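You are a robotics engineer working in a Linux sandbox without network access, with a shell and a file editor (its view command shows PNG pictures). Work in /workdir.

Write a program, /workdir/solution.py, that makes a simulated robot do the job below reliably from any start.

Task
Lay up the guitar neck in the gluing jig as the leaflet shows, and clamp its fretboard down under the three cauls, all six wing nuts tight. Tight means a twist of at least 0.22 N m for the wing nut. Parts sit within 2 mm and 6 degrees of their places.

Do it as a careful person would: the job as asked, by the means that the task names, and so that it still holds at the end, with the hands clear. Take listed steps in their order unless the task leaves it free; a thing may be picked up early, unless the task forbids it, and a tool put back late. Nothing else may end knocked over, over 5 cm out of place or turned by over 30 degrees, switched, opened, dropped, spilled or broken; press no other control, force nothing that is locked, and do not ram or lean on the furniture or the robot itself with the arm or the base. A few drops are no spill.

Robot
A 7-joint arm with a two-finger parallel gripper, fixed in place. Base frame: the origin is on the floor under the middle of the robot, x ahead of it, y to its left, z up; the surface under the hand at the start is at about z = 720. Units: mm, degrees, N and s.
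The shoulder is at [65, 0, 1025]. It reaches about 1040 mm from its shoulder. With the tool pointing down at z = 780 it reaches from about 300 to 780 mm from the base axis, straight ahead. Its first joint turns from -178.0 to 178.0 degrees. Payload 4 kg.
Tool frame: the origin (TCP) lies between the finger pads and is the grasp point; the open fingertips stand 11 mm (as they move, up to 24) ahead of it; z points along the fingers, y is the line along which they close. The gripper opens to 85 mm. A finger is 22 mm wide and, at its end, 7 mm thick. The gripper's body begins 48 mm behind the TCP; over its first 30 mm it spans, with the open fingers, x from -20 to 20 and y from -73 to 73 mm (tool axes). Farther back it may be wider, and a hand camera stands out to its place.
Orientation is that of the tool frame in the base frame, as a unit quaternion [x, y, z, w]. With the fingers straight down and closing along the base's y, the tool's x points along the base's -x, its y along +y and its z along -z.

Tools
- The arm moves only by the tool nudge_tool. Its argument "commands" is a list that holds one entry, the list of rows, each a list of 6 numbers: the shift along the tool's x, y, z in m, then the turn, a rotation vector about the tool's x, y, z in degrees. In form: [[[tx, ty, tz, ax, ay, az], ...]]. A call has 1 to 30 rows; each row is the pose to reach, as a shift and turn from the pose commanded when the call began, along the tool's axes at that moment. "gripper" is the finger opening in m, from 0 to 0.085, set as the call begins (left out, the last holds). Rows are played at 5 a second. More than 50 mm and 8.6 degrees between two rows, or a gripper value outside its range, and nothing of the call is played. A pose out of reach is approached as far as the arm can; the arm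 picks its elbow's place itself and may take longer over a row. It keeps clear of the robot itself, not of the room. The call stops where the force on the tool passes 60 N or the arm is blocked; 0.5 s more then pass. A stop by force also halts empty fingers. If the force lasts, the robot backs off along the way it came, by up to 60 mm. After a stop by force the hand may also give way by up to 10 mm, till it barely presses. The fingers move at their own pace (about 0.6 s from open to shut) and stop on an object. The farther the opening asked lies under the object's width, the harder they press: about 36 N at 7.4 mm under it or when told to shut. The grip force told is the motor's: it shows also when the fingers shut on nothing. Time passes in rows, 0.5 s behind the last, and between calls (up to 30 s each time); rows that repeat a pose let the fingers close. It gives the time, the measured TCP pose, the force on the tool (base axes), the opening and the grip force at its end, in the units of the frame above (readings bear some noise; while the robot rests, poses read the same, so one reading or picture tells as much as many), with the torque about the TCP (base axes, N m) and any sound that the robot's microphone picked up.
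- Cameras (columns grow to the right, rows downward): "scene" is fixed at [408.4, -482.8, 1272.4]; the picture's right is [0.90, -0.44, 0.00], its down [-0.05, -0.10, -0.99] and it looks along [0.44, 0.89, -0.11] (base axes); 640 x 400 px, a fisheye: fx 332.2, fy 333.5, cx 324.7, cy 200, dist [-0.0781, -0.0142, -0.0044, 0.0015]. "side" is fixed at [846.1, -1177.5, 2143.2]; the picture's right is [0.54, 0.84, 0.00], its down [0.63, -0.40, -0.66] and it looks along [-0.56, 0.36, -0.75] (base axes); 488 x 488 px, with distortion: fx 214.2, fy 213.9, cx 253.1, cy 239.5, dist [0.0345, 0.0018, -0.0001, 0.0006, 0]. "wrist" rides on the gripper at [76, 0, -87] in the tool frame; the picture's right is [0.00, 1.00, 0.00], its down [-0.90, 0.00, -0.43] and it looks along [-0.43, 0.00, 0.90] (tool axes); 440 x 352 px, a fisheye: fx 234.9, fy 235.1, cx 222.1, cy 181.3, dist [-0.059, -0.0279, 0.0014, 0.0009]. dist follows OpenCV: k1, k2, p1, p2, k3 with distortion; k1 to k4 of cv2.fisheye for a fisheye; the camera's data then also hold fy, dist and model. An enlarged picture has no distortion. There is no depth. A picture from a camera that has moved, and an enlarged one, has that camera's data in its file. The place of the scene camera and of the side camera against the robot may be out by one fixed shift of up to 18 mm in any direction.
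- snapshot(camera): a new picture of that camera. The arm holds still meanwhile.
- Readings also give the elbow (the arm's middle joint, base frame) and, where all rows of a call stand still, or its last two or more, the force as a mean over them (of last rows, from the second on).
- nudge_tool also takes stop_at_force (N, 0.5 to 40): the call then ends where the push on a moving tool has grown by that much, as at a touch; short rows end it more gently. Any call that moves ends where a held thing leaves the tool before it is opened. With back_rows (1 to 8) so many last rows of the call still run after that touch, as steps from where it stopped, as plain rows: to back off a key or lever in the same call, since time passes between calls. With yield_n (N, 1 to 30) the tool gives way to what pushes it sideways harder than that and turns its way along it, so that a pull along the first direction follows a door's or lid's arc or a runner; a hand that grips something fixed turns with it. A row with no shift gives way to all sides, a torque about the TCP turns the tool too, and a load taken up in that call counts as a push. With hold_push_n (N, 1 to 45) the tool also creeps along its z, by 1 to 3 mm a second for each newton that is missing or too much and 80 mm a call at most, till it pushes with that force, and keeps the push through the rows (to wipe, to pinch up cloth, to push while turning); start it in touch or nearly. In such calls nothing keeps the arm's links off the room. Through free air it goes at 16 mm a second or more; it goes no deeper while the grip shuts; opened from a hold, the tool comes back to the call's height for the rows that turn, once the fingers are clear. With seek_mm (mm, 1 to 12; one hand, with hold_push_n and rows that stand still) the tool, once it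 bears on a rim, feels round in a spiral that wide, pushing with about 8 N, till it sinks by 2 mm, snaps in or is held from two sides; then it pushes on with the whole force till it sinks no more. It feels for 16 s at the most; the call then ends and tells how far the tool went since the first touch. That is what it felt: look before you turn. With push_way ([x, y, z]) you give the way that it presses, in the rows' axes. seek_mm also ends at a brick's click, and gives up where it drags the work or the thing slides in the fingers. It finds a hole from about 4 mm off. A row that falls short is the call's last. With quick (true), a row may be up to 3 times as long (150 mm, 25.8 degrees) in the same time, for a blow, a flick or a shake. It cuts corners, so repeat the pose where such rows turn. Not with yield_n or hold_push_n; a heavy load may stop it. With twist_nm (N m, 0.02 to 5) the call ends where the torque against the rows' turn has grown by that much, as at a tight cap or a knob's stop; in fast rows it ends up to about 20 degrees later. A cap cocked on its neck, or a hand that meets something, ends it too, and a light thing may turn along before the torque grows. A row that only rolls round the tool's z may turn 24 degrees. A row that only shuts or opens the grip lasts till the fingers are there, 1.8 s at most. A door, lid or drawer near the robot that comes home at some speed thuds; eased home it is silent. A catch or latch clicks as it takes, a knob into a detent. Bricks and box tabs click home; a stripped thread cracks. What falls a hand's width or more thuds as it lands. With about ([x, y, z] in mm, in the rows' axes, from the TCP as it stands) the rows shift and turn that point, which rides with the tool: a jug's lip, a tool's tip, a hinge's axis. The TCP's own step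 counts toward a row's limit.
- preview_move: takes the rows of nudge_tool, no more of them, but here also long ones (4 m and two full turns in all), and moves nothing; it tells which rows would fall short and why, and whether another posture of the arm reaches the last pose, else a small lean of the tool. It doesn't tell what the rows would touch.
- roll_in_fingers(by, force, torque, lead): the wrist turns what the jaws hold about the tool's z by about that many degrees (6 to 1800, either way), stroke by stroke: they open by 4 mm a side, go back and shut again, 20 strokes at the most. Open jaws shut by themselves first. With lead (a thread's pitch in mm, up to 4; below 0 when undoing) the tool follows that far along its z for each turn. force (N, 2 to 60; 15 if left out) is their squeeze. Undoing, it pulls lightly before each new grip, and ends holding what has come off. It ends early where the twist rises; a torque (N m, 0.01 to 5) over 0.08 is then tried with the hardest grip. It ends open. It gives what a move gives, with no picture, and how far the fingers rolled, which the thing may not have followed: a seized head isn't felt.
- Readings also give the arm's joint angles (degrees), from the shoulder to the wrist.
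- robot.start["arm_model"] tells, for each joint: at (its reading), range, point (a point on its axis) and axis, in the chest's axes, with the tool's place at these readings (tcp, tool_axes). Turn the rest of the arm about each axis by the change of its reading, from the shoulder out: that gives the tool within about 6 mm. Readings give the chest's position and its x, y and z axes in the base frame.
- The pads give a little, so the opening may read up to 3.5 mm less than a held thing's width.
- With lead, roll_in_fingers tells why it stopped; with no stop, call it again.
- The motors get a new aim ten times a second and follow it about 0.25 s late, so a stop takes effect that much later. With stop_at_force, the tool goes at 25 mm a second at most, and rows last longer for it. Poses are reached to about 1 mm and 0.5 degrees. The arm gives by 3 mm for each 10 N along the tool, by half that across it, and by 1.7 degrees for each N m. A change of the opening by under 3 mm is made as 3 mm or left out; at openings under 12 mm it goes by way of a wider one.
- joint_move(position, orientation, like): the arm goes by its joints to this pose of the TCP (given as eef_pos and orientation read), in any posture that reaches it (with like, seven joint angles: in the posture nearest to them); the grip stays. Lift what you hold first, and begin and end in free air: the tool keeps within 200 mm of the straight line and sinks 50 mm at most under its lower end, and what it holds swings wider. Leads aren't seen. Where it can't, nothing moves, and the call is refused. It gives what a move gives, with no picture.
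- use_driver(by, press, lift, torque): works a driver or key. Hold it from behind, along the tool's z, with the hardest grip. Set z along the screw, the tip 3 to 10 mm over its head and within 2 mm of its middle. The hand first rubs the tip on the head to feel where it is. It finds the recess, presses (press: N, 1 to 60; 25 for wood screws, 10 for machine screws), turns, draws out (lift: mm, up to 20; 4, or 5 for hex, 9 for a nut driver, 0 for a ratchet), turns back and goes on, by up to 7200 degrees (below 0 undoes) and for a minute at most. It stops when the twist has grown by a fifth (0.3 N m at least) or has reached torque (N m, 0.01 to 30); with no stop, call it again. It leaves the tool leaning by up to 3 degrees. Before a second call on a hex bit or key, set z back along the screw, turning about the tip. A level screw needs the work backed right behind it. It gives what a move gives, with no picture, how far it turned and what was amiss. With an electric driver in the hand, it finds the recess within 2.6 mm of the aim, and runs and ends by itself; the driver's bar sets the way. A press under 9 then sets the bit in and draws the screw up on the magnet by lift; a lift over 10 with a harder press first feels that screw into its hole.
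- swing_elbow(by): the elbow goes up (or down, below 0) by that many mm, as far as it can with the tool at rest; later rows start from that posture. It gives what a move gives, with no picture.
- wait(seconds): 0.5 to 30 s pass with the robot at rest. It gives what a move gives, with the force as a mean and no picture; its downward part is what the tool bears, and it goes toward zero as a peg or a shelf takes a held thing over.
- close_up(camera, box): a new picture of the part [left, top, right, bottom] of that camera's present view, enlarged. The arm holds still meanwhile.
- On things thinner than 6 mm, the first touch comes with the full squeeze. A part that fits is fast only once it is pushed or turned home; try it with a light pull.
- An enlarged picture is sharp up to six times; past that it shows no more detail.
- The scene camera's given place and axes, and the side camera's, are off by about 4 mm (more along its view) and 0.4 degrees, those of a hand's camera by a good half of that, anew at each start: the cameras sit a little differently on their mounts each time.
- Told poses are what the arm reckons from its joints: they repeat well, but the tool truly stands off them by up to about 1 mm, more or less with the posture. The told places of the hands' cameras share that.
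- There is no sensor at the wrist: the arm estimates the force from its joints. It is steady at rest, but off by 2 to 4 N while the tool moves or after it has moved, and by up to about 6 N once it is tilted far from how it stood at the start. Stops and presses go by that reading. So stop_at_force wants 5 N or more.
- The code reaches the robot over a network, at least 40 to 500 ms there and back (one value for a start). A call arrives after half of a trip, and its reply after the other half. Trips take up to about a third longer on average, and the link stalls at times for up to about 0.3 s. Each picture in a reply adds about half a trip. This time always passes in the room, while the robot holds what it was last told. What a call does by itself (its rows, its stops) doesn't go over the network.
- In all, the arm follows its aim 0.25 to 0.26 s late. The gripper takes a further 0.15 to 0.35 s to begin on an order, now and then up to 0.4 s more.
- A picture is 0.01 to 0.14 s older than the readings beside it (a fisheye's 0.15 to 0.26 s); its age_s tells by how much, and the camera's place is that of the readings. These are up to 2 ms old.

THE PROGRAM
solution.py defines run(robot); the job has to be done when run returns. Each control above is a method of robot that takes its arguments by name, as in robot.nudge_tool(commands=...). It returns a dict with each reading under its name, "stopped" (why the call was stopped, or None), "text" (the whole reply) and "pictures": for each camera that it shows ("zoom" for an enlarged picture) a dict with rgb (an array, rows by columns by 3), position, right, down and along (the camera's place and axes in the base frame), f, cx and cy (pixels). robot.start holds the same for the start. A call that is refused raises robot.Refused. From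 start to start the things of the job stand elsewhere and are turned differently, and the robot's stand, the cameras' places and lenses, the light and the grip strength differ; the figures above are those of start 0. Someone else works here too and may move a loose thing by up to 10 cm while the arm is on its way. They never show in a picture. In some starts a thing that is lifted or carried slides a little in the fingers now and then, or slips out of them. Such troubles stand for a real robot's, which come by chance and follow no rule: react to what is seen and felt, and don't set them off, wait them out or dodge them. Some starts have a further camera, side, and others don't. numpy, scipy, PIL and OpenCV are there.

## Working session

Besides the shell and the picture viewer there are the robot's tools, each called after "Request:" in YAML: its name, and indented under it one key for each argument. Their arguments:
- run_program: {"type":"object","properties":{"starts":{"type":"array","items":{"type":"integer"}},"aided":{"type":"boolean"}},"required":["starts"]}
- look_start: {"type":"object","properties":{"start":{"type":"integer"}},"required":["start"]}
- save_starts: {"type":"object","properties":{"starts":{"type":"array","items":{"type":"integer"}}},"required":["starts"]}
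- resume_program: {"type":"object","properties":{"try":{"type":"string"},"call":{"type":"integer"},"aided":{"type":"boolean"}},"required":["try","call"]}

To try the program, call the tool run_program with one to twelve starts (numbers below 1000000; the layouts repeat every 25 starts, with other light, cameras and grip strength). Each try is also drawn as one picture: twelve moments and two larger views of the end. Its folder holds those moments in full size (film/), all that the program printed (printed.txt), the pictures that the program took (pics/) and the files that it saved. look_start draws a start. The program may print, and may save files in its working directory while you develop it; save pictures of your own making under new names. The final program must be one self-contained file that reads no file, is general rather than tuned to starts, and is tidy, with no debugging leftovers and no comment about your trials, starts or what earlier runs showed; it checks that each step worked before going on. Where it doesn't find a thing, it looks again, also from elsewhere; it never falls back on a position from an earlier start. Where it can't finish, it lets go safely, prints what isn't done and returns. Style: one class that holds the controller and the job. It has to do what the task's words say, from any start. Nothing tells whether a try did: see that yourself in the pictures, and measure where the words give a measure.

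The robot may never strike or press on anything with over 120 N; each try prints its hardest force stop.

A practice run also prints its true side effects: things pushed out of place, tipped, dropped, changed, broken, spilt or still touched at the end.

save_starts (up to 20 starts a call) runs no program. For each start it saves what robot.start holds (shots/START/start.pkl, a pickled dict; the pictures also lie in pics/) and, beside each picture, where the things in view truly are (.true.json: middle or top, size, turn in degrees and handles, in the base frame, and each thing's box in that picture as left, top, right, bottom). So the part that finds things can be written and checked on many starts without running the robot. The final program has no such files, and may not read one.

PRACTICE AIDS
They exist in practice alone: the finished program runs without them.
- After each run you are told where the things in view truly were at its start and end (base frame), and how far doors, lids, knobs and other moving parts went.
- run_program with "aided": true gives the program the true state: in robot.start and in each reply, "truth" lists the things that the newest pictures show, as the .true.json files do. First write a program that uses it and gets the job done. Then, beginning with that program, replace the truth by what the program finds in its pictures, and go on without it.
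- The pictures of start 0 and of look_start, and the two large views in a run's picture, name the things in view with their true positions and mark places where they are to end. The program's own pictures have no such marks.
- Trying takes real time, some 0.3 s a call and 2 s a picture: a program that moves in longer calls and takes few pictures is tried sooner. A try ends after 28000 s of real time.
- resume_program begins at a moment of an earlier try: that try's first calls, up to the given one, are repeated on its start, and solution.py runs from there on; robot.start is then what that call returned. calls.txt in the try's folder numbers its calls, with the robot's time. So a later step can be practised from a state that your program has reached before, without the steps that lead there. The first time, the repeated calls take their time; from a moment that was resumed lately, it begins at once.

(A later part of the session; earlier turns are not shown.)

```bash
cd /workdir; cat src/a_head.py src/b_shapes.py src/b_world.py src/c_arm.py
```

```text
"""Lays up a guitar neck in its gluing jig and clamps the fretboard under three cauls.

Lengths are in mm, angles in degrees, poses are 4 x 4 matrices. The jig's frame has its origin on
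the bench between the middle studs, x toward the heel, y toward the leaflet and z up. Once the jig
is found, all poses are in that frame.
"""
from functools import lru_cache
from itertools import product
from types import SimpleNamespace

import cv2
import numpy as np
from scipy import ndimage
from scipy.spatial.transform import Rotation

BENCH_Z = 720.0
TRAVEL_Z = 135.0
ATTEMPTS = 8

# The jig.
BASE_TOP, NECK_TOP, HEAD_TOP, BOARD_TOP, CAUL_TOP, STUD_TOP = 16.0, 40.0, 41.0, 46.0, 65.0, 80.0
BASE_X, BASE_Y = (-405.5, 250.0), 61.0
NECK_X = (-221.35, 236.85)
CAUL_X, STUD_Y = (-170.0, 0.0, 170.0), 47.0
STUDS = [(x, y) for x in CAUL_X for y in (-STUD_Y, STUD_Y)]
PINS = [(-207.1, 12.0), (223.0, 12.0)]
HEADSTOCK = [(-228.9, 22.6), (-247.3, 24.2), (-274.7, 34.7), (-370.9, 38.7), (-381.6, 20.4), (-387.2, 0.0)]

# The wing nuts: the height of a nut's foot where the thread begins, the fingers' opening astride its wings,
# and the twists in N m at which running down and tightening end.
THREAD_TOP, PITCH, FORK, ROLL_LIMIT = 72.4, 1.25, 19.0, 135.0
RUNNING_TWIST, TIGHT_TWIST = 0.35, 0.6

RACK_TOP, RIDGES_Y = 13.0, (-147.5, -113.5)
BENCH = (-700.0, 415.0, -290.0, 300.0)
LEAFLET = (-310.0, 250.0, 85.0)
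CABINET_X = -665.0
MAP_CORNER, MAP_SIZE = np.array([-900.0, -500.0]), (900, 1500)
MARGINS, MARGIN_COSTS = (6, 4, 2, 1), np.array([0, 0.25, 1, 2.5])

# Colours, as the logarithm of red, green and blue over the bench's.
COLOURS = {'bench': (0.0, 0.0, 0.0), 'teal': (-0.3, 0.17, 0.24), 'cream': (0.35, 0.2, 0.13),
           'brown': (-0.11, -0.37, -0.56)}


def move(x=0.0, y=0.0, z=0.0):
    pose = np.eye(4)
    pose[:3, 3] = x, y, z
    return pose


def turn(x=0.0, y=0.0, z=0.0):
    """The pose that turns by a rotation vector."""
    pose = np.eye(4)
    pose[:3, :3] = cv2.Rodrigues(np.radians([x, y, z]))[0]
    return pose


def from_step(step):
    return move(*step[:3]) @ turn(*step[3:])


def to_step(pose):
    return np.r_[pose[:3, 3], Rotation.from_matrix(pose[:3, :3]).as_rotvec(degrees=True)]


def inverse(pose):
    return np.linalg.inv(pose)


def apply(pose, points):
    return np.asarray(points, float) @ pose[:3, :3].T + pose[:3, 3]


def heading(vector):
    return np.degrees(np.arctan2(vector[1], vector[0]))


def wrap(angle, period=360.0):
    return (angle + period / 2) % period - period / 2


def tool_pose(place, side, lean=0.0):
    """Fingers down at a place, the camera on the given side and the fingers leaning toward it."""
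    return move(*place) @ turn(z=side) @ turn(x=180) @ turn(y=lean)


def path(start, goal, pace=45.0):
    """Evenly spaced poses from a start to a goal, each within one row of the last."""
    shift, swing = goal[:3, 3] - start[:3, 3], to_step(inverse(start) @ goal)[3:]
    count = int(np.ceil(max(np.linalg.norm(shift) / pace, np.linalg.norm(swing) / 8, 1) - 0.03))
    return [move(*shift * share) @ start @ turn(*swing * share) for share in np.arange(1, count + 1) / count]


def apart(pose, other):
    """The distance and the angle between two poses."""
    return np.linalg.norm(to_step(inverse(pose) @ other).reshape(2, 3), axis=1)


def tip_length(opening):
    """How far the fingertips stand ahead of the TCP."""
    return 11 + 0.95 * (np.sqrt(57.15 ** 2 - (opening / 2 - 4.9) ** 2) - 43.04)


def to_pixels(picture, points):
    """The pixels at which points in the camera's own axes show."""
    depth = np.maximum(points[..., 2:], 1e-3)
    flat = points[..., :2] / depth
    if 'dist' in picture:
        radius = np.linalg.norm(flat, axis=-1, keepdims=True) + 1e-9
        angle = np.arctan(radius)
        bent = angle * (1 + sum(k * angle ** (2 * i + 2) for i, k in enumerate(picture['dist'])))
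        flat = np.where(angle < 1.0, flat * bent / radius, 1e3)
    return flat * [picture['f'], picture.get('fy', picture['f'])] + [picture['cx'], picture['cy']]


def sample(image, pixels):
    """An image's values at an array of pixels; NaN outside it."""
    pixels = np.clip(pixels, -1e3, 1e4).astype(np.float32)
    return cv2.remap(image, pixels, None, cv2.INTER_LINEAR, borderValue=[np.nan] * 4)


def grid(xs, ys, z=0.0):
    x, y = np.meshgrid(xs, ys)
    return np.stack([x, y, np.full(x.shape, z)], axis=-1)


def filled(outlines, shape):
    """A mask of the convex hulls of some sets of pixels."""
    mask = np.zeros(shape, np.uint8)
    for pixels in outlines:
        cv2.fillConvexPoly(mask, cv2.convexHull(np.round(np.clip(pixels, -2e4, 2e4) * 16).astype(np.int32)), 1, shift=4)
    return mask > 0


def camera_pose(picture):
    pose = move(*picture['position'])
    pose[:3, :3] = Rotation.from_matrix(np.c_[picture['right'], picture['down'], picture['along']]).as_matrix()
    return pose


def prism(outline, bottom, top):
    return np.array([(x, y, z) for z in (bottom, top) for x, y in outline], float)


def rectangle(x0, x1, y0, y1):
    return [(x0, y0), (x1, y0), (x1, y1), (x0, y1)]


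def circle(x, y, radius, corners=16):
    angles = np.arange(corners) * 2 * np.pi / corners
    return list(zip(x + radius * np.cos(angles), y + radius * np.sin(angles)))


def marks(chain, z=None, spacing=2.0, closed=True):
    """Points along a chain of corners, each with a second one just ahead. The inside is on the left."""
    corners = np.array([(x, y, z) for x, y in chain]) if z is not None else chain
    pairs = []
    for a, b in zip(corners, np.roll(corners, -1, axis=0)[:len(corners) - (not closed)]):
        length = np.linalg.norm(b - a) + 1e-9
        count = int(np.ceil(length / spacing))
        points = a + (b - a) * (np.arange(count)[:, None] + 0.5) / count
        pairs.append(np.stack([points, points + (b - a) / length * 0.1], axis=1))
    return np.concatenate(pairs)


def neck_half_width(x):
    return 26.7 + 0.0132 * x


def neck_marks():
    """The edges of the bare neck's bright top."""
    head, heel = NECK_X
    rim = [(head, -neck_half_width(head)), (heel, -neck_half_width(heel)),
           (heel, neck_half_width(heel)), (head, neck_half_width(head))]
    half = [(-214.65, 5.05), (-193.85, 5.05), (-193.85, 3.43), (208.05, 3.43)]
    chains = [rim, half + [(x, -y) for x, y in half[::-1]]]
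    chains += [rectangle(-180.9, 200.85, y - 2.73, y + 2.73)[::-1] for y in (-14, 14)]
    pairs = np.concatenate([marks(chain, NECK_TOP, 1.0) for chain in chains])
    across = abs(pairs[:, 1, 1] - pairs[:, 0, 1]) > 0.05
    return pairs[across | (np.arange(len(pairs)) % 6 == 0)]


def hand_slices(opening):
    """A finger's cross-sections from its tip back: z, half width, inner and outer y."""
    tip, inner = tip_length(opening), opening / 2
    return [(tip - back, half, inner, inner + thick) for back, half, thick in
            ((0, 11, 7.5), (14, 11, 7.5), (24, 14, 16), (43, 16, 31), (62, 20, 32))]


def block(length, width, bottom, top):
    return prism(rectangle(-length / 2, length / 2, -width / 2, width / 2), bottom, top)


def wing_nut_pieces():
    outline = [(6.3, 9.0), (7.0, 1.75), (13.0, 4.3), (18.6, 11.7), (18.9, 16.9), (15.4, 20.0), (10.1, 17.0)]
    wings = [np.array([(x, sign * y, z) for x in (-1.5, 1.5) for y, z in outline]) for sign in (-1, 1)]
    return [prism(circle(0, 0, 7.25), 0, 9)] + wings


class Kind(SimpleNamespace):
    __eq__, __hash__ = object.__eq__, object.__hash__


def kind(name, count, pieces, rests, bite, offsets=(0,), faces=False):
    """A sort of part: its convex pieces, and the turns in which it may lie.

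    The fingers close along its y, at one of the offsets from its middle, with their tips as far under
    its top as the bite. Where faces is set, pictures show the upper face better than the whole outline.
    """
    corners = np.vstack(pieces)
    skin = np.vstack([marks(ring, spacing=1.0)[:, 0] for piece in pieces for ring in np.split(piece, 2)])
    return Kind(name=name, count=count, pieces=pieces, corners=corners, skin=skin, size=np.ptp(corners, axis=0),
                middle=(corners.min(axis=0) + corners.max(axis=0)) / 2, rests=[turn(*rest) for rest in rests],
                long=np.ptp(corners[:, 0]) > 200, bite=bite, offsets=offsets, faces=faces)


ROD = kind('truss rod', 1, [block(402, 6.2, 0, 9)], [(0, 0, 0), (90, 0, 0)], 6.0, (-20, -35, -50, 0, 25, 45))
STRIP = kind('carbon strip', 2, [block(380, 4.9, 0, 9)], [(0, 0, 0), (90, 0, 0)], 6.0, (0, -20, 20, -38, 38, -60, 60),
             faces=True)
BOARD = kind('fretboard', 1, [prism([(-229, -22), (229, -28), (229, 28), (-229, 22)], 0, 6)], [(0, 0, 0)], 4.8,
             (12, 20, 28, 40, -36, -50))
BONE = kind('bone nut', 1, [block(44, 6, 0, 12)], [(0, 0, 0), (90, 0, 0)], 5.0, (0, -4, 4, -8, 8, -11, 11, -13, 13), faces=True)
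CAUL = kind('caul', 3, [block(118, 22, 3, 19), block(64, 22, 0, 3)], [(0, 0, 0), (90, 0, 0), (-90, 0, 0), (180, 0, 0)], 11.0,
            (0, -10, 10, -25, 25, -40, 40), faces=True)
NUT = kind('wing nut', 6, wing_nut_pieces(), [(0, 90, 0), (0, 118, 0), (0, 0, 0)], 13.0, (0, -4, 4, -8, 8))
WING_TIPS, ON_WING_TIPS = (0, 0, 14), NUT.rests[1]
KINDS = (BOARD, ROD, STRIP, CAUL, NUT, BONE)


def ramp(values, low, high):
    return np.clip((values - low) / (high - low), 0, 1)


def likeness(sort, light, red, yellow):
    """How much pixels look like a part, from their brightness, red over green and green over blue."""
    if sort is ROD:
        return ramp(-yellow, 0.14, 0.48)
    if sort is STRIP:
        grey = ramp(red, -0.05, 0.0) * ramp(-red, -0.26, -0.18) * ramp(yellow, -0.35, -0.24) * ramp(-yellow, -0.03, 0.04)
        return ramp(red - yellow, 0.04, 0.16) * grey * ramp(-light, -0.25, 0.15)
    if sort is BOARD:
        return ramp(red, 0.06, 0.28) * ramp(-yellow, -0.17, -0.08)
    if sort is BONE:
        return ramp(light + red, 0.03, 0.42) * ramp(-yellow, -0.14, -0.04) * ramp(red, -0.1, 0.02)
    if sort is CAUL:
        return ramp(light + red, -0.1, 0.35) * ramp(red, 0.02, 0.16) * ramp(-yellow, -0.5, -0.35)
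    return ramp(yellow, 0.2, 0.5)


def shown_pieces(sort, pose):
    """The pieces whose outline a picture from above shows."""
    if not sort.faces:
        return sort.pieces
    axis = abs(pose[2, :3]).argmax()
    up = np.eye(3)[axis] * np.sign(pose[2, axis])
    faces = [piece[piece @ up > (sort.corners @ up).max() - 4] for piece in sort.pieces]
    return [face for face in faces if len(face)]


def silhouette(pieces, view, pose):
    """Marks round the outline of convex pieces that stand at a pose before the camera."""
    pixels = [to_pixels(view.picture, apply(pose, piece)).astype(np.float32) for piece in pieces]
    orders = [cv2.convexHull(corners, clockwise=True, returnPoints=False).ravel() for corners in pixels]
    spacing = 1.0 if np.ptp(pieces[0], axis=0).max() < 60 else 2.0
    outline = []
    for index, (piece, order) in enumerate(zip(pieces, orders)):
        pairs = marks(piece[order], spacing=spacing)
        for other in range(len(pieces)):
            if other != index:
                hull = pixels[other][orders[other]]
                places = to_pixels(view.picture, apply(pose, pairs[:, 0]))
                pairs = pairs[np.array([cv2.pointPolygonTest(hull, tuple(place), True) < -2 for place in places], bool)]
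        outline.append(pairs)
    return np.concatenate(outline)


def resting(sort, rest, x, y, yaw, floor):
    """The pose of a part that lies with its middle over a place."""
    pose = turn(z=yaw) @ rest @ move(*-sort.middle)
    return move(x, y, floor - apply(pose, sort.corners)[:, 2].min()) @ pose


def centre(part):
    return apply(part.pose, part.kind.middle)


def bottom(part):
    return apply(part.pose, part.kind.corners)[:, 2].min()


def top_of(part):
    return apply(part.pose, part.kind.corners)[:, 2].max()


def upright(part):
    return part.pose[2, 2] > 0.9


def rolled(nut):
    return abs(nut.pose[2, 1]) > 0.14 and not upright(nut)


def level_axes(part):
    """Axes in a part's middle with z up, and x along a bar or y along a wing nut's wings."""
    yaw = heading(part.pose[:3, 1]) - 90 if part.kind is NUT else heading(part.pose[:3, 0])
    return move(*centre(part)) @ turn(z=yaw)


def ring_template(mask, gap, width, yaw=None):
    """A filter that gives the mean inside a mask less the mean in a ring round it.

    With the yaw of an oblong mask, the ring's two short ends count as much as its long sides.
    """
    distance = ndimage.distance_transform_edt(~mask)
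    zones = [(distance > gap) & (distance <= gap + width)]
    if yaw is not None:
        span = np.arange(len(mask)) - len(mask) // 2
        across = abs(apply(turn(z=-yaw), grid(span, span))[..., 1])
        ends = across <= across[mask].max()
        zones = [zones[0] & ends, zones[0] & ~ends]
    return (mask / mask.sum() - np.mean([zone / zone.sum() for zone in zones], axis=0)).astype(np.float32)


def covers(part, points, margin):
    """Which points lie within a part's outline from above, widened by a margin."""
    axes = level_axes(part)
    extent = abs(apply(inverse(axes) @ part.pose, part.kind.corners)[:, :2]).max(axis=0)
    return (abs(apply(inverse(axes), points)[..., :2]) < extent + margin).all(axis=-1)


def on_jig(points):
    return (points[..., 0] > BASE_X[0]) & (points[..., 0] < BASE_X[1]) & (abs(points[..., 1]) < BASE_Y)


def on_bench(points, margin):
    """Which points lie over the bench, widened by a margin, but not over the leaflet."""
    x, y = points[..., 0], points[..., 1]
    leaflet = (y > LEAFLET[2]) & (x > LEAFLET[0]) & (x < LEAFLET[1])
    return (x > BENCH[0] - margin) & (x < BENCH[1] + margin) & (y > BENCH[2] - margin) & (y < BENCH[3]) & ~leaflet


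def fixtures():
    """The outlines and heights of what is fixed on the bench."""
    head, heel = NECK_X
    shapes = [(rectangle(*BASE_X, -BASE_Y, BASE_Y), BASE_TOP), (rectangle(-336, -315, -BASE_Y, BASE_Y), 44),
              (HEADSTOCK + [(x, -y) for x, y in HEADSTOCK[::-1]], HEAD_TOP),
              ([(x, sign * neck_half_width(x)) for x, sign in ((head, -1), (heel, -1), (heel, 1), (head, 1))], NECK_TOP),
              (rectangle(-438.7, -346.3, -240.7, -112.7), 2), (rectangle(-900, CABINET_X, -250, 400), 300)]
    shapes += [(circle(x, y, 4), STUD_TOP) for x, y in STUDS]
    shapes += [(circle(x, y, radius), top) for x in (-424.6, -360) for y in (-128, -177, -226.6) for radius, top in ((7, 4), (3, 8))]
    shapes += [(rectangle(x - 8, x + 8, -252, -82), 8) for x in (-225.5, 75)] + [(rectangle(-225.5, 75, -227, -213), 3)]
    shapes += [(rectangle(x - 8, x + 8, y - 9, y + 9), RACK_TOP) for x in (-225.5, 75) for y in RIDGES_Y]
    return shapes + [(rectangle(*LEAFLET[:2], LEAFLET[2] + back, 400), 15 + 1.4 * back) for back in range(0, 200, 10)]


def height_map(parts):
    """The height of the fixtures and of some parts, for each square millimetre of the bench."""
    shapes = fixtures()
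    for corners in (apply(part.pose, piece) for part in parts for piece in part.kind.pieces):
< truncated lines 361-443 >
... x, y, _ = tips.mean(axis=0)
            if lean:
                x = tips[tips[:, 2].argmin(), 0] + np.sign(pose[0, 2]) * np.clip(80 / abs(lean), 1.5, 11)
            depth = max(high[2] - (30 if closing else bite), low[2] + 0.4)
            pose = axes @ move(middle - x, (low[1] + high[1]) / 2 - y, depth - tips[:, 2].min()) @ pose
            cost = abs(lean) / 30 + abs(offset - sort.offsets[0]) / min(sort.size[0], 80) + bool(closing % 90)
            cost += 2 * (lying_nut and not closing and rolled(part))
            yield SimpleNamespace(pose=pose, width=width, cost=cost, closing=closing, offset=offset,
                                  square=closing in ((0, 90) if sort is BONE else (0,)))


def diagonal_grasps(bar):
    """Poses of the hand, rolled to one side, that pinch a flat-lying bar by two opposite edges."""
    width = np.linalg.norm(bar.kind.size[1:])
    for offset, side, roll in product(bar.kind.offsets[:3], (0, 180), (-45, 45, -40, 40, -35, 35)):
        pose = level_axes(bar) @ tool_pose((offset, 0, 0), side) @ turn(x=roll) @ move(z=5.5 - tip_length(width))
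        yield SimpleNamespace(pose=pose, width=width, cost=(50 - abs(roll)) / 8 + abs(offset) / 80, closing=0, offset=offset,
                              square=True)


def pinch(part, pose, width):
    """How the pads of a hand at a pose meet a part: its width between them, and how far within their
    rims it touches. That depth is 0 where the two touches do not face each other."""
    skin = apply(inverse(pose) @ part.pose, part.kind.skin)
    within = np.minimum(11 - abs(skin[:, 0]), tip_length(width) - skin[:, 2])
    if (within > 1).sum() < 4:
        return width, 0.0
    low, high = skin[within > 0, 1].min(), skin[within > 0, 1].max()
    sides = [(abs(skin[:, 1] - y) < 1) & (within > 0.8) for y in (low, high)]
    if not all(side.any() for side in sides) or abs(low + high) > 4 or high - low < 4:
        return width, 0.0
    skew = np.linalg.norm(skin[sides[0], None, ::2] - skin[sides[1], ::2], axis=-1).min()
    return high - low, min(within[side].max() for side in sides) * (skew < 0.37 * (high - low))


def fork_play(opening):
    """How far fingers astride a wing nut turn before they meet its wings."""
    return heading((11, opening / 2)) - 7.5


def search(spacing, reach, yaw=0.0):
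    """Offsets in x, y and yaw round an aim, the nearest first."""
    steps = range(-4, 5)
    offsets = [(spacing * (i + j / 2), spacing * j * 0.866, yaw * k) for i in steps for j in steps for k in ((0, -1, 1) if yaw else (0,))]
    distance = [np.linalg.norm([x, y, spacing * 1.2 * bool(turned)]) for x, y, turned in offsets]
    return [offsets[index] for index in np.argsort(distance, kind='stable') if distance[index] <= reach]


class Trouble(Exception):
    """A step did not work and has to be tried afresh."""


class NeckJob:
    """The controller and the job."""

    def __init__(self, robot):
        self.robot = robot
        model = robot.start['arm_model']
        joints = np.array(model['point'])
        self.shoulder = joints[1] + robot.start['chest position']
        self.links = np.linalg.norm([joints[3] - joints[1], joints[5] - joints[3], model['tcp'] - joints[5]], axis=1)
        self.frame = move(z=BENCH_Z)
        self.mount_error = np.eye(4)
        self.lens = robot.start['pictures']['wrist']
        self.note(robot.start)
        self.mount = inverse(self.measured) @ camera_pose(self.lens)
        self.reset_aim()
        self.bench_colour = None
        self.parts, self.doubtful = [], []
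        self.surveyed, self.astray = False, False
        self.held = None

    # ------------------------------------------------------------------ moving

    @property
    def tool(self):
        return inverse(self.frame) @ self.measured

    @property
    def aim(self):
        return inverse(self.frame) @ self.commanded

    def note(self, reply):
        self.reply = reply
        self.measured = move(*reply['eef_pos'])
        self.measured[:3, :3] = Rotation.from_quat(reply['orientation']).as_matrix()
        self.gap = reply['finger_gap']

    def reset_aim(self):
        self.commanded = self.measured.copy()
        self.aim_doubt = np.diag([0.6] * 3 + [0.25] * 3) ** 2

    def play(self, poses, touching=False, **options):
        """Plays up to 30 poses as rows. Tells whether the call was stopped."""
        start = inverse(self.aim)
        rows = [list(to_step(start @ pose) * ([0.001] * 3 + [1] * 3)) for pose in poses]
        self.note(self.robot.nudge_tool(commands=[rows], **options))
        if self.reply['stopped']:
            self.reset_aim()
            if self.held and 'left the tool' in self.reply['stopped']:
                lost, self.held = self.held.part, None
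                raise Trouble(f'the {lost.kind.name} slipped out of the fingers')
        else:
            self.follow_aim(start @ poses[-1], touching)
        return bool(self.reply['stopped'])

    def follow_aim(self, step, touching):
        """Rows count from the commanded pose, which is never told: a Kalman filter keeps track of it."""
        self.commanded = self.commanded @ step
        back = step[:3, :3].T
        carry = np.kron(np.eye(2), back)
        carry[:3, 3:] = back @ np.cross(step[:3, 3], np.eye(3)) * np.pi / 180
        length = np.linalg.norm(step[:3, 3])
        self.aim_doubt = carry @ self.aim_doubt @ carry.T + np.diag([0.05 + length / 1000] * 3 + [0.02] * 3) ** 2
        if touching:
            return
        if (apart(self.commanded, self.measured) > (8, 3)).any():
            self.reset_aim()
            return
        miss = to_step(inverse(self.commanded) @ self.measured)
        noise = np.diag([0.3 + length / 400] * 3 + [0.12 + length / 2000] * 3) ** 2
        gain = self.aim_doubt @ np.linalg.inv(self.aim_doubt + noise)
        self.commanded = self.commanded @ from_step(gain @ miss)
        self.aim_doubt = self.aim_doubt - gain @ self.aim_doubt

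    def posture(self, pose):
        """The arm at a pose, with its elbow up.

        Gives its stretch, the upper arm's lean, the forearm's heading and pitch, and the wrist's swivel, bend and roll.
        """
        tool = self.frame @ pose
        upper, fore, hand = self.links
        wrist = tool[:3, 3] - hand * tool[:3, 2] - self.shoulder
        stretch = np.linalg.norm(wrist)
        droop = np.arccos(np.clip((stretch ** 2 + fore ** 2 - upper ** 2) / (2 * stretch * fore), -1, 1))
        rise = np.arcsin(wrist[2] / stretch)
        lean, pitch = 90 - np.degrees(rise + np.arcsin(fore * np.sin(droop) / upper)), np.degrees(droop - rise)
        x, y, z = ((turn(z=heading(wrist)) @ turn(y=pitch)).T @ tool)[:3, :3].T
        hinge = np.array([0, -z[2], z[1]])
        return np.array([stretch, lean, heading(wrist), pitch,
                         heading(hinge[1:]), np.degrees(np.arccos(z[0])), heading((-hinge @ y, hinge @ x))])

    def strain(self, pose):
        """Near 0 for an easy pose, over 1 for one that the arm should not be sent to."""
        stretch, lean, _, _, swivel, bend, roll = self.posture(pose)
        return max((stretch - 600) / (sum(self.links[:2]) - 612), (380 - stretch) / 80, (24 - lean) / 12,
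                   (abs(swivel) - 40) / 80, (bend - 90) / 22, (48 - bend) / 28, (abs(roll) - 100) / 58, 0)

    def outward(self, place):
        """The direction from the shoulder to a place."""
        return heading(np.array(place[:2]) - apply(inverse(self.frame), self.shoulder)[:2])

    def way(self, start, goal, pace):
        """Poses along the straight line to a goal, over which the wrist's joints turn evenly."""
        first, last = (self.posture(pose)[2:] for pose in (start, goal))
        last[0] = first[0] + wrap(last[0] - first[0])

        def between(share):
            side, pitch, swivel, bend, roll = first + (last - first) * share
            pose = inverse(self.frame) @ turn(z=side) @ turn(y=pitch) @ turn(x=swivel) @ turn(y=bend + 90) @ turn(z=180 - roll)
            pose[:3, 3] = (start + (goal - start) * share)[:3, 3]
            return pose

        probes = [between(share) for share in np.linspace(0, 1, 7)]
        count = int(6 * max((apart(a, b) / (pace, 7.9)).max() for a, b in zip(probes, probes[1:]))) + 1
        return [between(share) for share in np.linspace(0, 1, count + 1)]

    def run_rows(self, poses, **options):
        """Plays any number of poses. Tells whether a call was stopped."""
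        for first in range(0, len(poses), 30):
            chunk = poses[first:first + 30]
            joint = path(self.aim, chunk[0])[:-1] if first else []
            if joint and self.play(joint, **options) or self.play(chunk, **options):
                return True
        return False

    def line(self, goal, pace=45.0, rest=1, **options):
        """Moves straight to a goal. Tells whether the move was stopped."""
        return self.run_rows(path(self.aim, goal, pace) + [goal] * rest, **options)

    def safe_lifts(self, poses):
        """How far the hand has to be raised at some poses to be safely over everything, and its part too."""
        heights = height_map([part for part in self.parts if not self.held or part is not self.held.part])
        heights = np.maximum(heights, cv2.dilate(np.clip(heights, 16, 100), np.ones((41, 41))))
        points = hand_points(0, 85)
        if self.held:
            width = round(self.held.width)
            points = np.vstack([hand_points(width, width), apply(self.held.grip, self.held.part.kind.skin)])
        return np.array([max((height_at(heights, swept) + 10 - swept[:, 2]).max(), 0)
                         for swept in (apply(pose, points) for pose in poses)])

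    def route(self, goal):
        """Poses that lead to a goal over everything on the bench. A part is carried low, so that it cannot fall far."""
        pace, stops = 26.0 if self.held else 45.0, []
        if (apart(self.aim, move(z=self.aim[2, 3] - goal[2, 3]) @ goal) > (15, 10)).any():
            stops = self.way(self.aim, goal, pace)
            heights = np.array([pose[2, 3] for pose in stops])
            levels = np.maximum(heights + self.safe_lifts(stops), 0 if self.held else TRAVEL_Z)
            levels = np.maximum(levels, ndimage.maximum_filter1d(np.where(levels > heights, levels, 0), 3))
            stops = [move(z=lift) @ pose for pose, lift in zip(stops, levels - heights)]
        return [pose for a, b in zip([self.aim] + stops, stops + [goal]) for pose in path(a, b, pace)] + [goal]

    def travel(self, goal, **options):
        """Goes to a goal through free air. A move that ends early without having met anything is taken up once more."""
        self.unwind()
        if self.run_rows(self.route(goal), **options):
            if np.linalg.norm(self.reply['wrist_force']) > 8 or 'force' in self.reply['stopped'] or self.run_rows(self.route(goal)):
                raise Trouble('the arm was stopped on its way')
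        if abs(self.reply['joint angles'][2]) > 40:
            self.note(self.robot.swing_elbow(by=200))
        for _ in range(3):
            if (apart(self.tool, goal) > (1.5, 0.7)).any():
                self.line(goal, rest=2)
        if (apart(self.tool, goal) > (4, 2)).any():
            raise Trouble('the arm did not reach its goal')

    def lookout(self, side):
        """A pose high over the bench, in a direction from the shoulder."""
        x, y, _ = apply(inverse(self.frame), self.shoulder) + apply(turn(z=side), (510, 0, 0))
        return tool_pose((x, y, 340), side, 18)

    def unwind(self):
        """Turns an arm back that is twisted or flipped over, for it would soon meet the ends of its joints."""
        _, shoulder, twist, _, _, wrist, _ = self.reply['joint angles']
        if (min(shoulder, wrist) < 0 or abs(twist) > 60) and not self.held:
            self.line(move(z=max(220 - self.aim[2, 3], 0)) @ self.aim)
            pose = self.lookout(self.outward(self.tool[:3, 3]))
            _, lean, side, pitch, _, bend, _ = self.posture(pose)
            pose = self.frame @ pose
            self.note(self.robot.joint_move(position=list(pose[:3, 3]), like=[side, lean, 0, 90 + pitch - lean, 0, bend, 0],
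                                            orientation=list(Rotation.from_matrix(pose[:3, :3]).as_quat())))
            self.reset_aim()

    def set_fingers(self, opening):
        self.play([self.aim], touching=True, gripper=opening / 1000)

    # ------------------------------------------------------------------ taking pictures

    def camera(self, view):
        return inverse(self.frame) @ view.told @ self.mount_error

    def pixels(self, view, points):
        return to_pixels(view.picture, apply(inverse(self.camera(view)), points))

    def shoot(self, target=None, size=None):
        """A wrist picture: the whole one, or an enlarged one of a square round a target."""
        if target is None:
            picture = self.robot.snapshot(camera='wrist')['pictures']['wrist']
        else:
            seen = apply(inverse(self.tool @ self.mount @ self.mount_error), target)
            height, width = self.lens['rgb'].shape[:2]
            half = np.clip(self.lens['f'] * size / 2 / np.linalg.norm(seen), 37, height / 2 - 1)
            middle = np.clip(to_pixels(self.lens, seen), half, [width - half, height - half])
            box = [int(edge) for edge in np.r_[middle - half, middle + half]]
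            picture = self.robot.close_up(camera='wrist', box=box)['pictures']['zoom']
        return self.as_view(picture)

    def as_view(self, picture):
        smooth = cv2.GaussianBlur(picture['rgb'].astype(np.float32), (0, 0), 0.8)
        view = SimpleNamespace(picture=picture, told=camera_pose(picture), log=np.log(smooth + 8))
        view.hidden = self.hidden(view, self.gap)
        return view

    def view_pose(self, target, distance, side, lean=0.0, slant=0.0):
        """The tool's pose with the camera at a distance from a target, its view slanting toward its side."""
        pose = tool_pose((0, 0, 0), side, lean)
        eye = target - distance * tool_pose((0, 0, 0), side, slant)[:3, 2]
        return move(*eye - apply(pose, self.mount[:3, 3])) @ pose

    def look(self, target, size, distance, side=None, lean=10.0, slant=0.0):
        """Looks down at a square round a target, more from the side where the arm's reach asks for it."""
        target = np.array(target, float)
        out = self.outward(target)
        side = out if side is None else side
        poses = [self.view_pose(target, distance, out + wrap(side - out) * share, lean + more + extra, slant + more)
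                 for more in (0, 8, 16, 24, 32, -10, -20) for share in (1, 0.7, 0.4, 0) for extra in (0, 15)]
        lifts = self.safe_lifts(poses)
        poses = [move(z=lift) @ pose for pose, lift in zip(poses, lifts)]
        costs = np.maximum([self.strain(pose) for pose in poses], 0.85) + np.maximum(lifts - 25, 0) / 200
        self.travel(poses[costs.argmin()], gripper=0.085)
        return self.shoot(target, size)
```

```bash
cd /workdir; sed -n 15,105p src/b_world.py; cat src/d_fit.py src/d_jig.py
```

```text
def height_map(parts):
    """The height of the fixtures and of some parts, for each square millimetre of the bench."""
    shapes = fixtures()
    for corners in (apply(part.pose, piece) for part in parts for piece in part.kind.pieces):
        shapes.append((cv2.convexHull(corners[:, :2].astype(np.float32))[:, 0], corners[:, 2].max()))
    heights = np.zeros(MAP_SIZE, np.float32)
    for outline, top in sorted(shapes, key=lambda shape: shape[1]):
        cv2.fillPoly(heights, [np.round((outline - MAP_CORNER) * 16).astype(np.int32)], float(top), shift=4)
    return heights


def height_at(heights, points):
    cells = np.clip(np.round(points[..., :2] - MAP_CORNER).astype(int), 0, np.subtract(MAP_SIZE[::-1], 1))
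    return heights[..., cells[..., 1], cells[..., 0]]


def seated(part, heights):
    """The pose in which a part would rest on what is under it. A bar or a caul may slope."""
    sort, axes, pose = part.kind, level_axes(part), part.pose
    rest = max(sort.rests, key=lambda rest: rest[2, :3] @ pose[2, :3])
    if sort.long or sort is CAUL:
        along = np.arange(3, sort.size[0] - 2) - sort.size[0] / 2
        profile = height_at(heights, apply(axes, grid(along, np.array([-0.2, 0.2]) * sort.size[1]))).max(axis=0)
        slopes = np.linspace(-1, 1, 501) * (0.25 if sort.long else 0.6)
        levels = (profile - slopes[:, None] * along).max(axis=1)
        slope = turn(y=-heading((1, slopes[levels.argmin()])))
        return move(z=levels.min() - axes[2, 3]) @ axes @ slope @ resting(sort, rest, 0, 0, 0, 0)
    if sort is not NUT or upright(part):
        pose = axes @ rest @ move(*-sort.middle)
    skin = apply(pose, sort.skin)
    return move(z=np.percentile(height_at(heights, skin) - skin[:, 2], 99.5)) @ pose


def widened(heights):
    """A height map for each margin, with everything on it wider by that margin."""
    return np.array([cv2.dilate(heights, cv2.getStructuringElement(cv2.MORPH_ELLIPSE, (2 * margin + 1,) * 2))
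                     for margin in MARGINS])


@lru_cache(maxsize=None)
def hand_points(narrow, wide):
    """Points on the hand's outside, while its fingers go from one opening to another."""
    rings = []
    for opening in (narrow, wide):
        slices = np.array(hand_slices(opening))[::-1]
        for z in slices[-1, 0] - np.r_[0:24:3, 24:70:6]:
            half, inner, outer = (np.interp(z, slices[:, 0], column) for column in slices.T[1:])
            rings += [marks(rectangle(-half, half, sign * inner, sign * outer), z, 3.0) for sign in (-1, 1)]
    reach = min(wide / 2 + 38, 73)
    solids = [(rectangle(-20, 20, -reach, reach), -48, -78), (circle(0, 0, 46), -78, -360),
              (rectangle(58, 93, -16, 16), -79, -120), (rectangle(40, 90, -46, 46), -135, -185),
              (rectangle(-72, -37, -22, 22), -110, -165)]
    rings += [marks(outline, z, 7.0) for outline, front, back in solids for z in np.linspace(front, back, (front - back) // 12 + 2)]
    return np.concatenate(rings)[:, 0]


FINGERTIPS = np.array([(x, y, tip_length(0)) for x in (-11, 11) for y in (-7.5, 7.5)])


def fingertip_pose(place, side, lean):
    """The tool's pose with the lowest part of its shut fingertips at a place."""
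    pose = tool_pose((0, 0, 0), side, lean)
    corners = apply(pose, FINGERTIPS)
    return move(*place - corners[corners[:, 2] < corners[:, 2].min() + 0.1].mean(axis=0)) @ pose


def grasp_poses(part, closings):
    """Poses of the hand round a part, with the fingers closing at some angles to the part's y."""
    sort = part.kind
    lying_nut = sort is NUT and not upright(part)
    bite = 30 if lying_nut else 6 if sort is CAUL and not upright(part) else sort.bite
    if sort.long and not upright(part):
        yield from diagonal_grasps(part)
    leans = (0, -10, 10, -20, 20, -30, 30, -40, 40, 50, 60) if sort in (NUT, BONE) else (0, -8, 8, -16, 16, -25, 25)
    for closing, offset in product(closings, sort.offsets):
        axes = level_axes(part) @ turn(z=closing)
        skin = apply(inverse(axes) @ part.pose, sort.skin)
        middle = offset + (apply(inverse(axes) @ part.pose, WING_TIPS)[0] if lying_nut and not closing else 0)
        between = skin[abs(skin[:, 0] - middle) < 11]
        if not len(between):
            continue
        low, high = between.min(axis=0), between.max(axis=0)
        for side, lean in product((0, 180), leans):
            pose = tool_pose((0, 0, 0), side, lean)
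            width = high[1] - low[1]
            tips = apply(pose, [(x, y * width / 2, tip_length(width)) for x in (-11, 11) for y in (-1, 1)])
            x, y, _ = tips.mean(axis=0)
            if lean:
                x = tips[tips[:, 2].argmin(), 0] + np.sign(pose[0, 2]) * np.clip(80 / abs(lean), 1.5, 11)
            depth = max(high[2] - (30 if closing else bite), low[2] + 0.4)
            pose = axes @ move(middle - x, (low[1] + high[1]) / 2 - y, depth - tips[:, 2].min()) @ pose
    # ------------------------------------------------------------------ fitting shapes to pictures

    def hidden(self, view, opening):
        """The pixels of a picture that the fingers may cover."""
        finger = np.array([(x * (half + 1.5), y, z + 1.5) for z, half, inner, outer in hand_slices(opening)
                           for x in (-1, 1) for y in (inner - 1.5, outer + 1.5)])
        return filled([to_pixels(view.picture, apply(inverse(self.mount @ self.mount_error), finger * [1, sign, 1]))
                       for sign in (-1, 1)], view.log.shape[:2])

    def edges_near(self, view, image, pairs, reach):
        """Where an image falls off most steeply across each mark (in camera axes), within a reach in mm."""
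        pixels = to_pixels(view.picture, pairs)
        along = pixels[:, 1] - pixels[:, 0]
        normals = along[:, ::-1] * [-1, 1] / (np.linalg.norm(along, axis=1, keepdims=True) + 1e-9)
        scale = view.picture['f'] / np.maximum(pairs[:, 0, 2], 1)
        offsets = (reach * scale + 4)[:, None] * np.linspace(-1, 1, 49)
        places = pixels[:, :1] + normals[:, None] * offsets[..., None]
        lift = normals[:, None] * 1.2
        fall = sample(image, places - lift) - sample(image, places + lift)
        seen = np.isfinite(fall[:, 16:33]).all(axis=1)
        fall = np.nan_to_num(fall)
        rows = np.arange(len(fall))
        best = (fall * np.exp(-np.linspace(-1, 1, 49) ** 2))[:, 1:-1].argmax(axis=1) + 1
        before, peak, after = (fall[rows, best + shift] for shift in (-1, 0, 1))
        between = np.clip((after - before) / np.maximum(4 * peak - 2 * before - 2 * after, 1e-6), -1, 1)
        offset = offsets[rows, best] + between * (offsets[:, 1] - offsets[:, 0])
        return SimpleNamespace(points=pixels[:, 0] + normals * offset[:, None], normals=normals, scale=scale,
                               seen=seen, weight=seen * np.clip(peak / 0.12, 0, 1) ** 2)

    def fit(self, sights, place, doubt, reaches, spent=0.0):
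        """Fits a shape's edges to pictures.

        A sight is a view, an image that is high inside the shape, and a function that gives the shape's
        marks for its pose before the camera. place(change, view) is that pose; doubt is how large each
        number of the change, with what earlier fits have spent of it, may be. Gives the change and the share of marks that lie on an edge.
        A further number, the last, takes up how far blur swells the shape.
        """
        change, spent, share = np.zeros(len(doubt) + 1), np.r_[np.zeros(len(doubt)) + spent, 0], 0.0
        doubt = np.r_[doubt, 0.5]
        for reach in reaches:
            found = []
            for view, image, outline in sights:
                pose = place(change[:-1], view)
                pairs = outline(view, pose)
                if len(pairs):
                    found.append((view, pairs[:, 0], self.edges_near(view, image, apply(pose, pairs), reach)))
            if not found or sum(edges.seen.sum() for _, _, edges in found) < 8:
                return change[:-1], 0.0

            def misses(trial, found=found):
                return np.concatenate([
                    (((to_pixels(view.picture, apply(place(trial[:-1], view), points)) - edges.points)
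                      * edges.normals).sum(axis=1) + trial[-1]) / edges.scale for view, points, edges in found])

            weight = np.concatenate([edges.weight for _, _, edges in found])
            trust = np.concatenate([edges.weight / max(edges.seen.sum(), 40) for _, _, edges in found]) / 0.02 ** 2
            miss = misses(change)
            slopes = np.stack([(misses(change + step) - miss) / 0.01 for step in np.eye(len(doubt)) * 0.01], axis=1)
            step = np.zeros(len(doubt))
            for spread in (1.0, 0.5, 0.3, 0.3):
                heavy = slopes.T * trust / (1 + ((miss + slopes @ step) / (spread * reach)) ** 2) ** 2
                step = -np.linalg.solve(heavy @ slopes + np.diag(doubt ** -2), heavy @ miss + (change + spent) / doubt ** 2)
            change = change + step
            share = (weight * (abs(miss + slopes @ step) < 0.5)).sum() / sum(edges.seen.sum() for _, _, edges in found)
        return change[:-1], share

    def brightness(self, view):
        """A picture's brightness, as a share of its bright parts'."""
        image = np.exp(view.log).mean(axis=-1)
        return np.where(view.hidden, np.nan, image / np.percentile(image, 90)).astype(np.float32)

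    def calibrate(self, views, height_doubt):
        """Fits the jig's pose and the error of the camera's mount to pictures of the bare neck."""
        pairs = neck_marks()

        def place(change, view):
            return inverse(view.told @ self.mount_error @ from_step(change[6:])) @ self.frame @ from_step(change[:6])

        sights = [(view, self.brightness(view), lambda *_: pairs) for view in views]
        doubt = [5, 5, height_doubt, 0.02, 0.02, 1, 2.5, 2.5, 5, 0.25, 0.25, 0.25]
        known = np.r_[0, 0, 0, 0, 0, 0, to_step(self.mount_error)]
        change, share = self.fit(sights, place, doubt, [4, 4, 3, 2, 1, 0.6, 0.6], known)
        self.frame = self.frame @ from_step(change[:6])
        self.mount_error = self.mount_error @ from_step(change[6:])
        return share

    # ------------------------------------------------------------------ finding the jig

    def match_jig(self, view):
        """The jig's best rough pose in a wide picture, and how well it matches."""
        step = 4.0
        corner = self.camera(view)[:2, 3] - 800
        ground = grid(*(corner + np.arange(0, 1600, step)[:, None]).T, 35)
        top = sample(view.log, self.pixels(view, ground))
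        teal = cv2.blur(np.nan_to_num(top[..., 1:].min(axis=-1) - top[..., 0]), (7, 7))[::2, ::2]
        anchors = ground[::2, ::2].reshape(-1, 3)[np.argsort(-teal.ravel())[:500], :2]
        along = np.arange(-215, 235, 15.0)
        patches = [('teal', grid([-375, -360, -345, -305, -290, -275], [-24, -8, 8, 24])),
                   ('cream', grid(along, [-20, 0, 20])), ('brown', grid(along, [-44, 44])),
                   ('brown', grid([-398], [-40, -20, 0, 20, 40])), ('bench', grid(np.arange(-390, 250, 30.0), [-78, 78])),
                   ('bench', grid([-440, -425, 270, 285], [-40, -20, 0, 20, 40]))]
        points = np.vstack([patch.reshape(-1, 3) for _, patch in patches]) + [310, 0, 0]
        wanted = np.vstack([np.tile(COLOURS[name], (patch.size // 3, 1)) for name, patch in patches])
        wanted = wanted - wanted.mean(axis=0)
        wanted -= 0.6 * wanted.mean(axis=-1, keepdims=True)
        best = -1.0, None
        for yaw in range(0, 360, 2):
            seen = sample(top, (apply(turn(z=yaw), points)[:, :2] + anchors[:, None] - corner) / step)
            inside = np.isfinite(seen)
            seen = np.nan_to_num(seen)
            seen = (seen - seen.sum(axis=1, keepdims=True) / (inside.sum(axis=1, keepdims=True) + 1e-6)) * inside
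            seen -= 0.6 * seen.mean(axis=-1, keepdims=True)
            match = (seen * wanted).sum(axis=(1, 2)) / np.sqrt((seen ** 2).sum(axis=(1, 2)) * (wanted ** 2).sum() + 1e-9)
            if match.max() > best[0]:
                best = match.max(), move(*anchors[match.argmax()]) @ turn(z=yaw) @ move(x=310)
        return best

    def find_jig(self):
        """Looks over the bench from high up until the jig shows."""
        start = self.outward(self.tool[:3, 3])
        found = []
        for swing in (0, -35, 35, -70, 70):
            self.travel(self.lookout(start + swing), gripper=0.085)
            found.append(self.match_jig(self.shoot()))
            match, pose = max(found, key=lambda item: item[0])
            if match > 0.75:
                break
        if match < 0.55:
            raise Trouble('the jig was not found')
        self.frame = self.frame @ pose

    def align_jig(self, views):
        """Shifts the jig's pose to where the neck's edges match the pictures best."""
        pairs = neck_marks()[::2]
        inward = (pairs[:, 1] - pairs[:, 0])[:, [1, 0, 2]] * [-15, 15, 0]
        corner = np.array([-290, -80])
        ground = grid(np.arange(600) + corner[0], np.arange(160) + corner[1], NECK_TOP)
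        top = self.from_above([view.log.mean(axis=-1) for view in views], views, ground)
        shifts = grid(np.arange(-34, 35), np.arange(-20, 21)).reshape(-1, 1, 3)
        best = -1.0, None
        for yaw in np.arange(-3, 3.1, 0.25):
            inner, outer = (sample(top, (apply(turn(z=yaw), pairs[:, 0] + sign * inward) + shifts)[..., :2] - corner)
                            for sign in (1, -1))
            match = np.nanmean(np.clip(inner - outer, -0.3, 0.3), axis=1)
            if match.max() > best[0]:
                best = match.max(), move(*shifts[match.argmax(), 0]) @ turn(z=yaw)
        self.frame = self.frame @ best[1]

    def measure_jig(self):
        """Measures the jig's pose and the camera's mount: by pictures from several sides, and by touch."""
        self.align_jig([self.look((x, -10, 10), 310, 330, side=90) for x in (-150, 150)])
        views = []
        for x, side, lean, distance in ((190, 90, 10, 260), (-195, 90, 10, 260), (-195, 180, 0, 170), (-195, 0, 20, 170),
                                        (0, 90, 0, 170), (190, 0, 0, 170), (190, 180, 20, 170)):
            views.append(self.look((x, 0, NECK_TOP), 130, distance, side, lean))
            if len(views) > 1:
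                self.calibrate(views, 1.0)
        heights = [self.feel(x, 0, NECK_TOP, 7) for x in (100, -100)]
        self.frame = self.frame @ move(z=np.mean(heights) - NECK_TOP)
        if self.calibrate(views, 0.01) < 0.7 or np.ptp(heights) > 2:
            raise Trouble('the neck does not show where the jig seemed to be')
```

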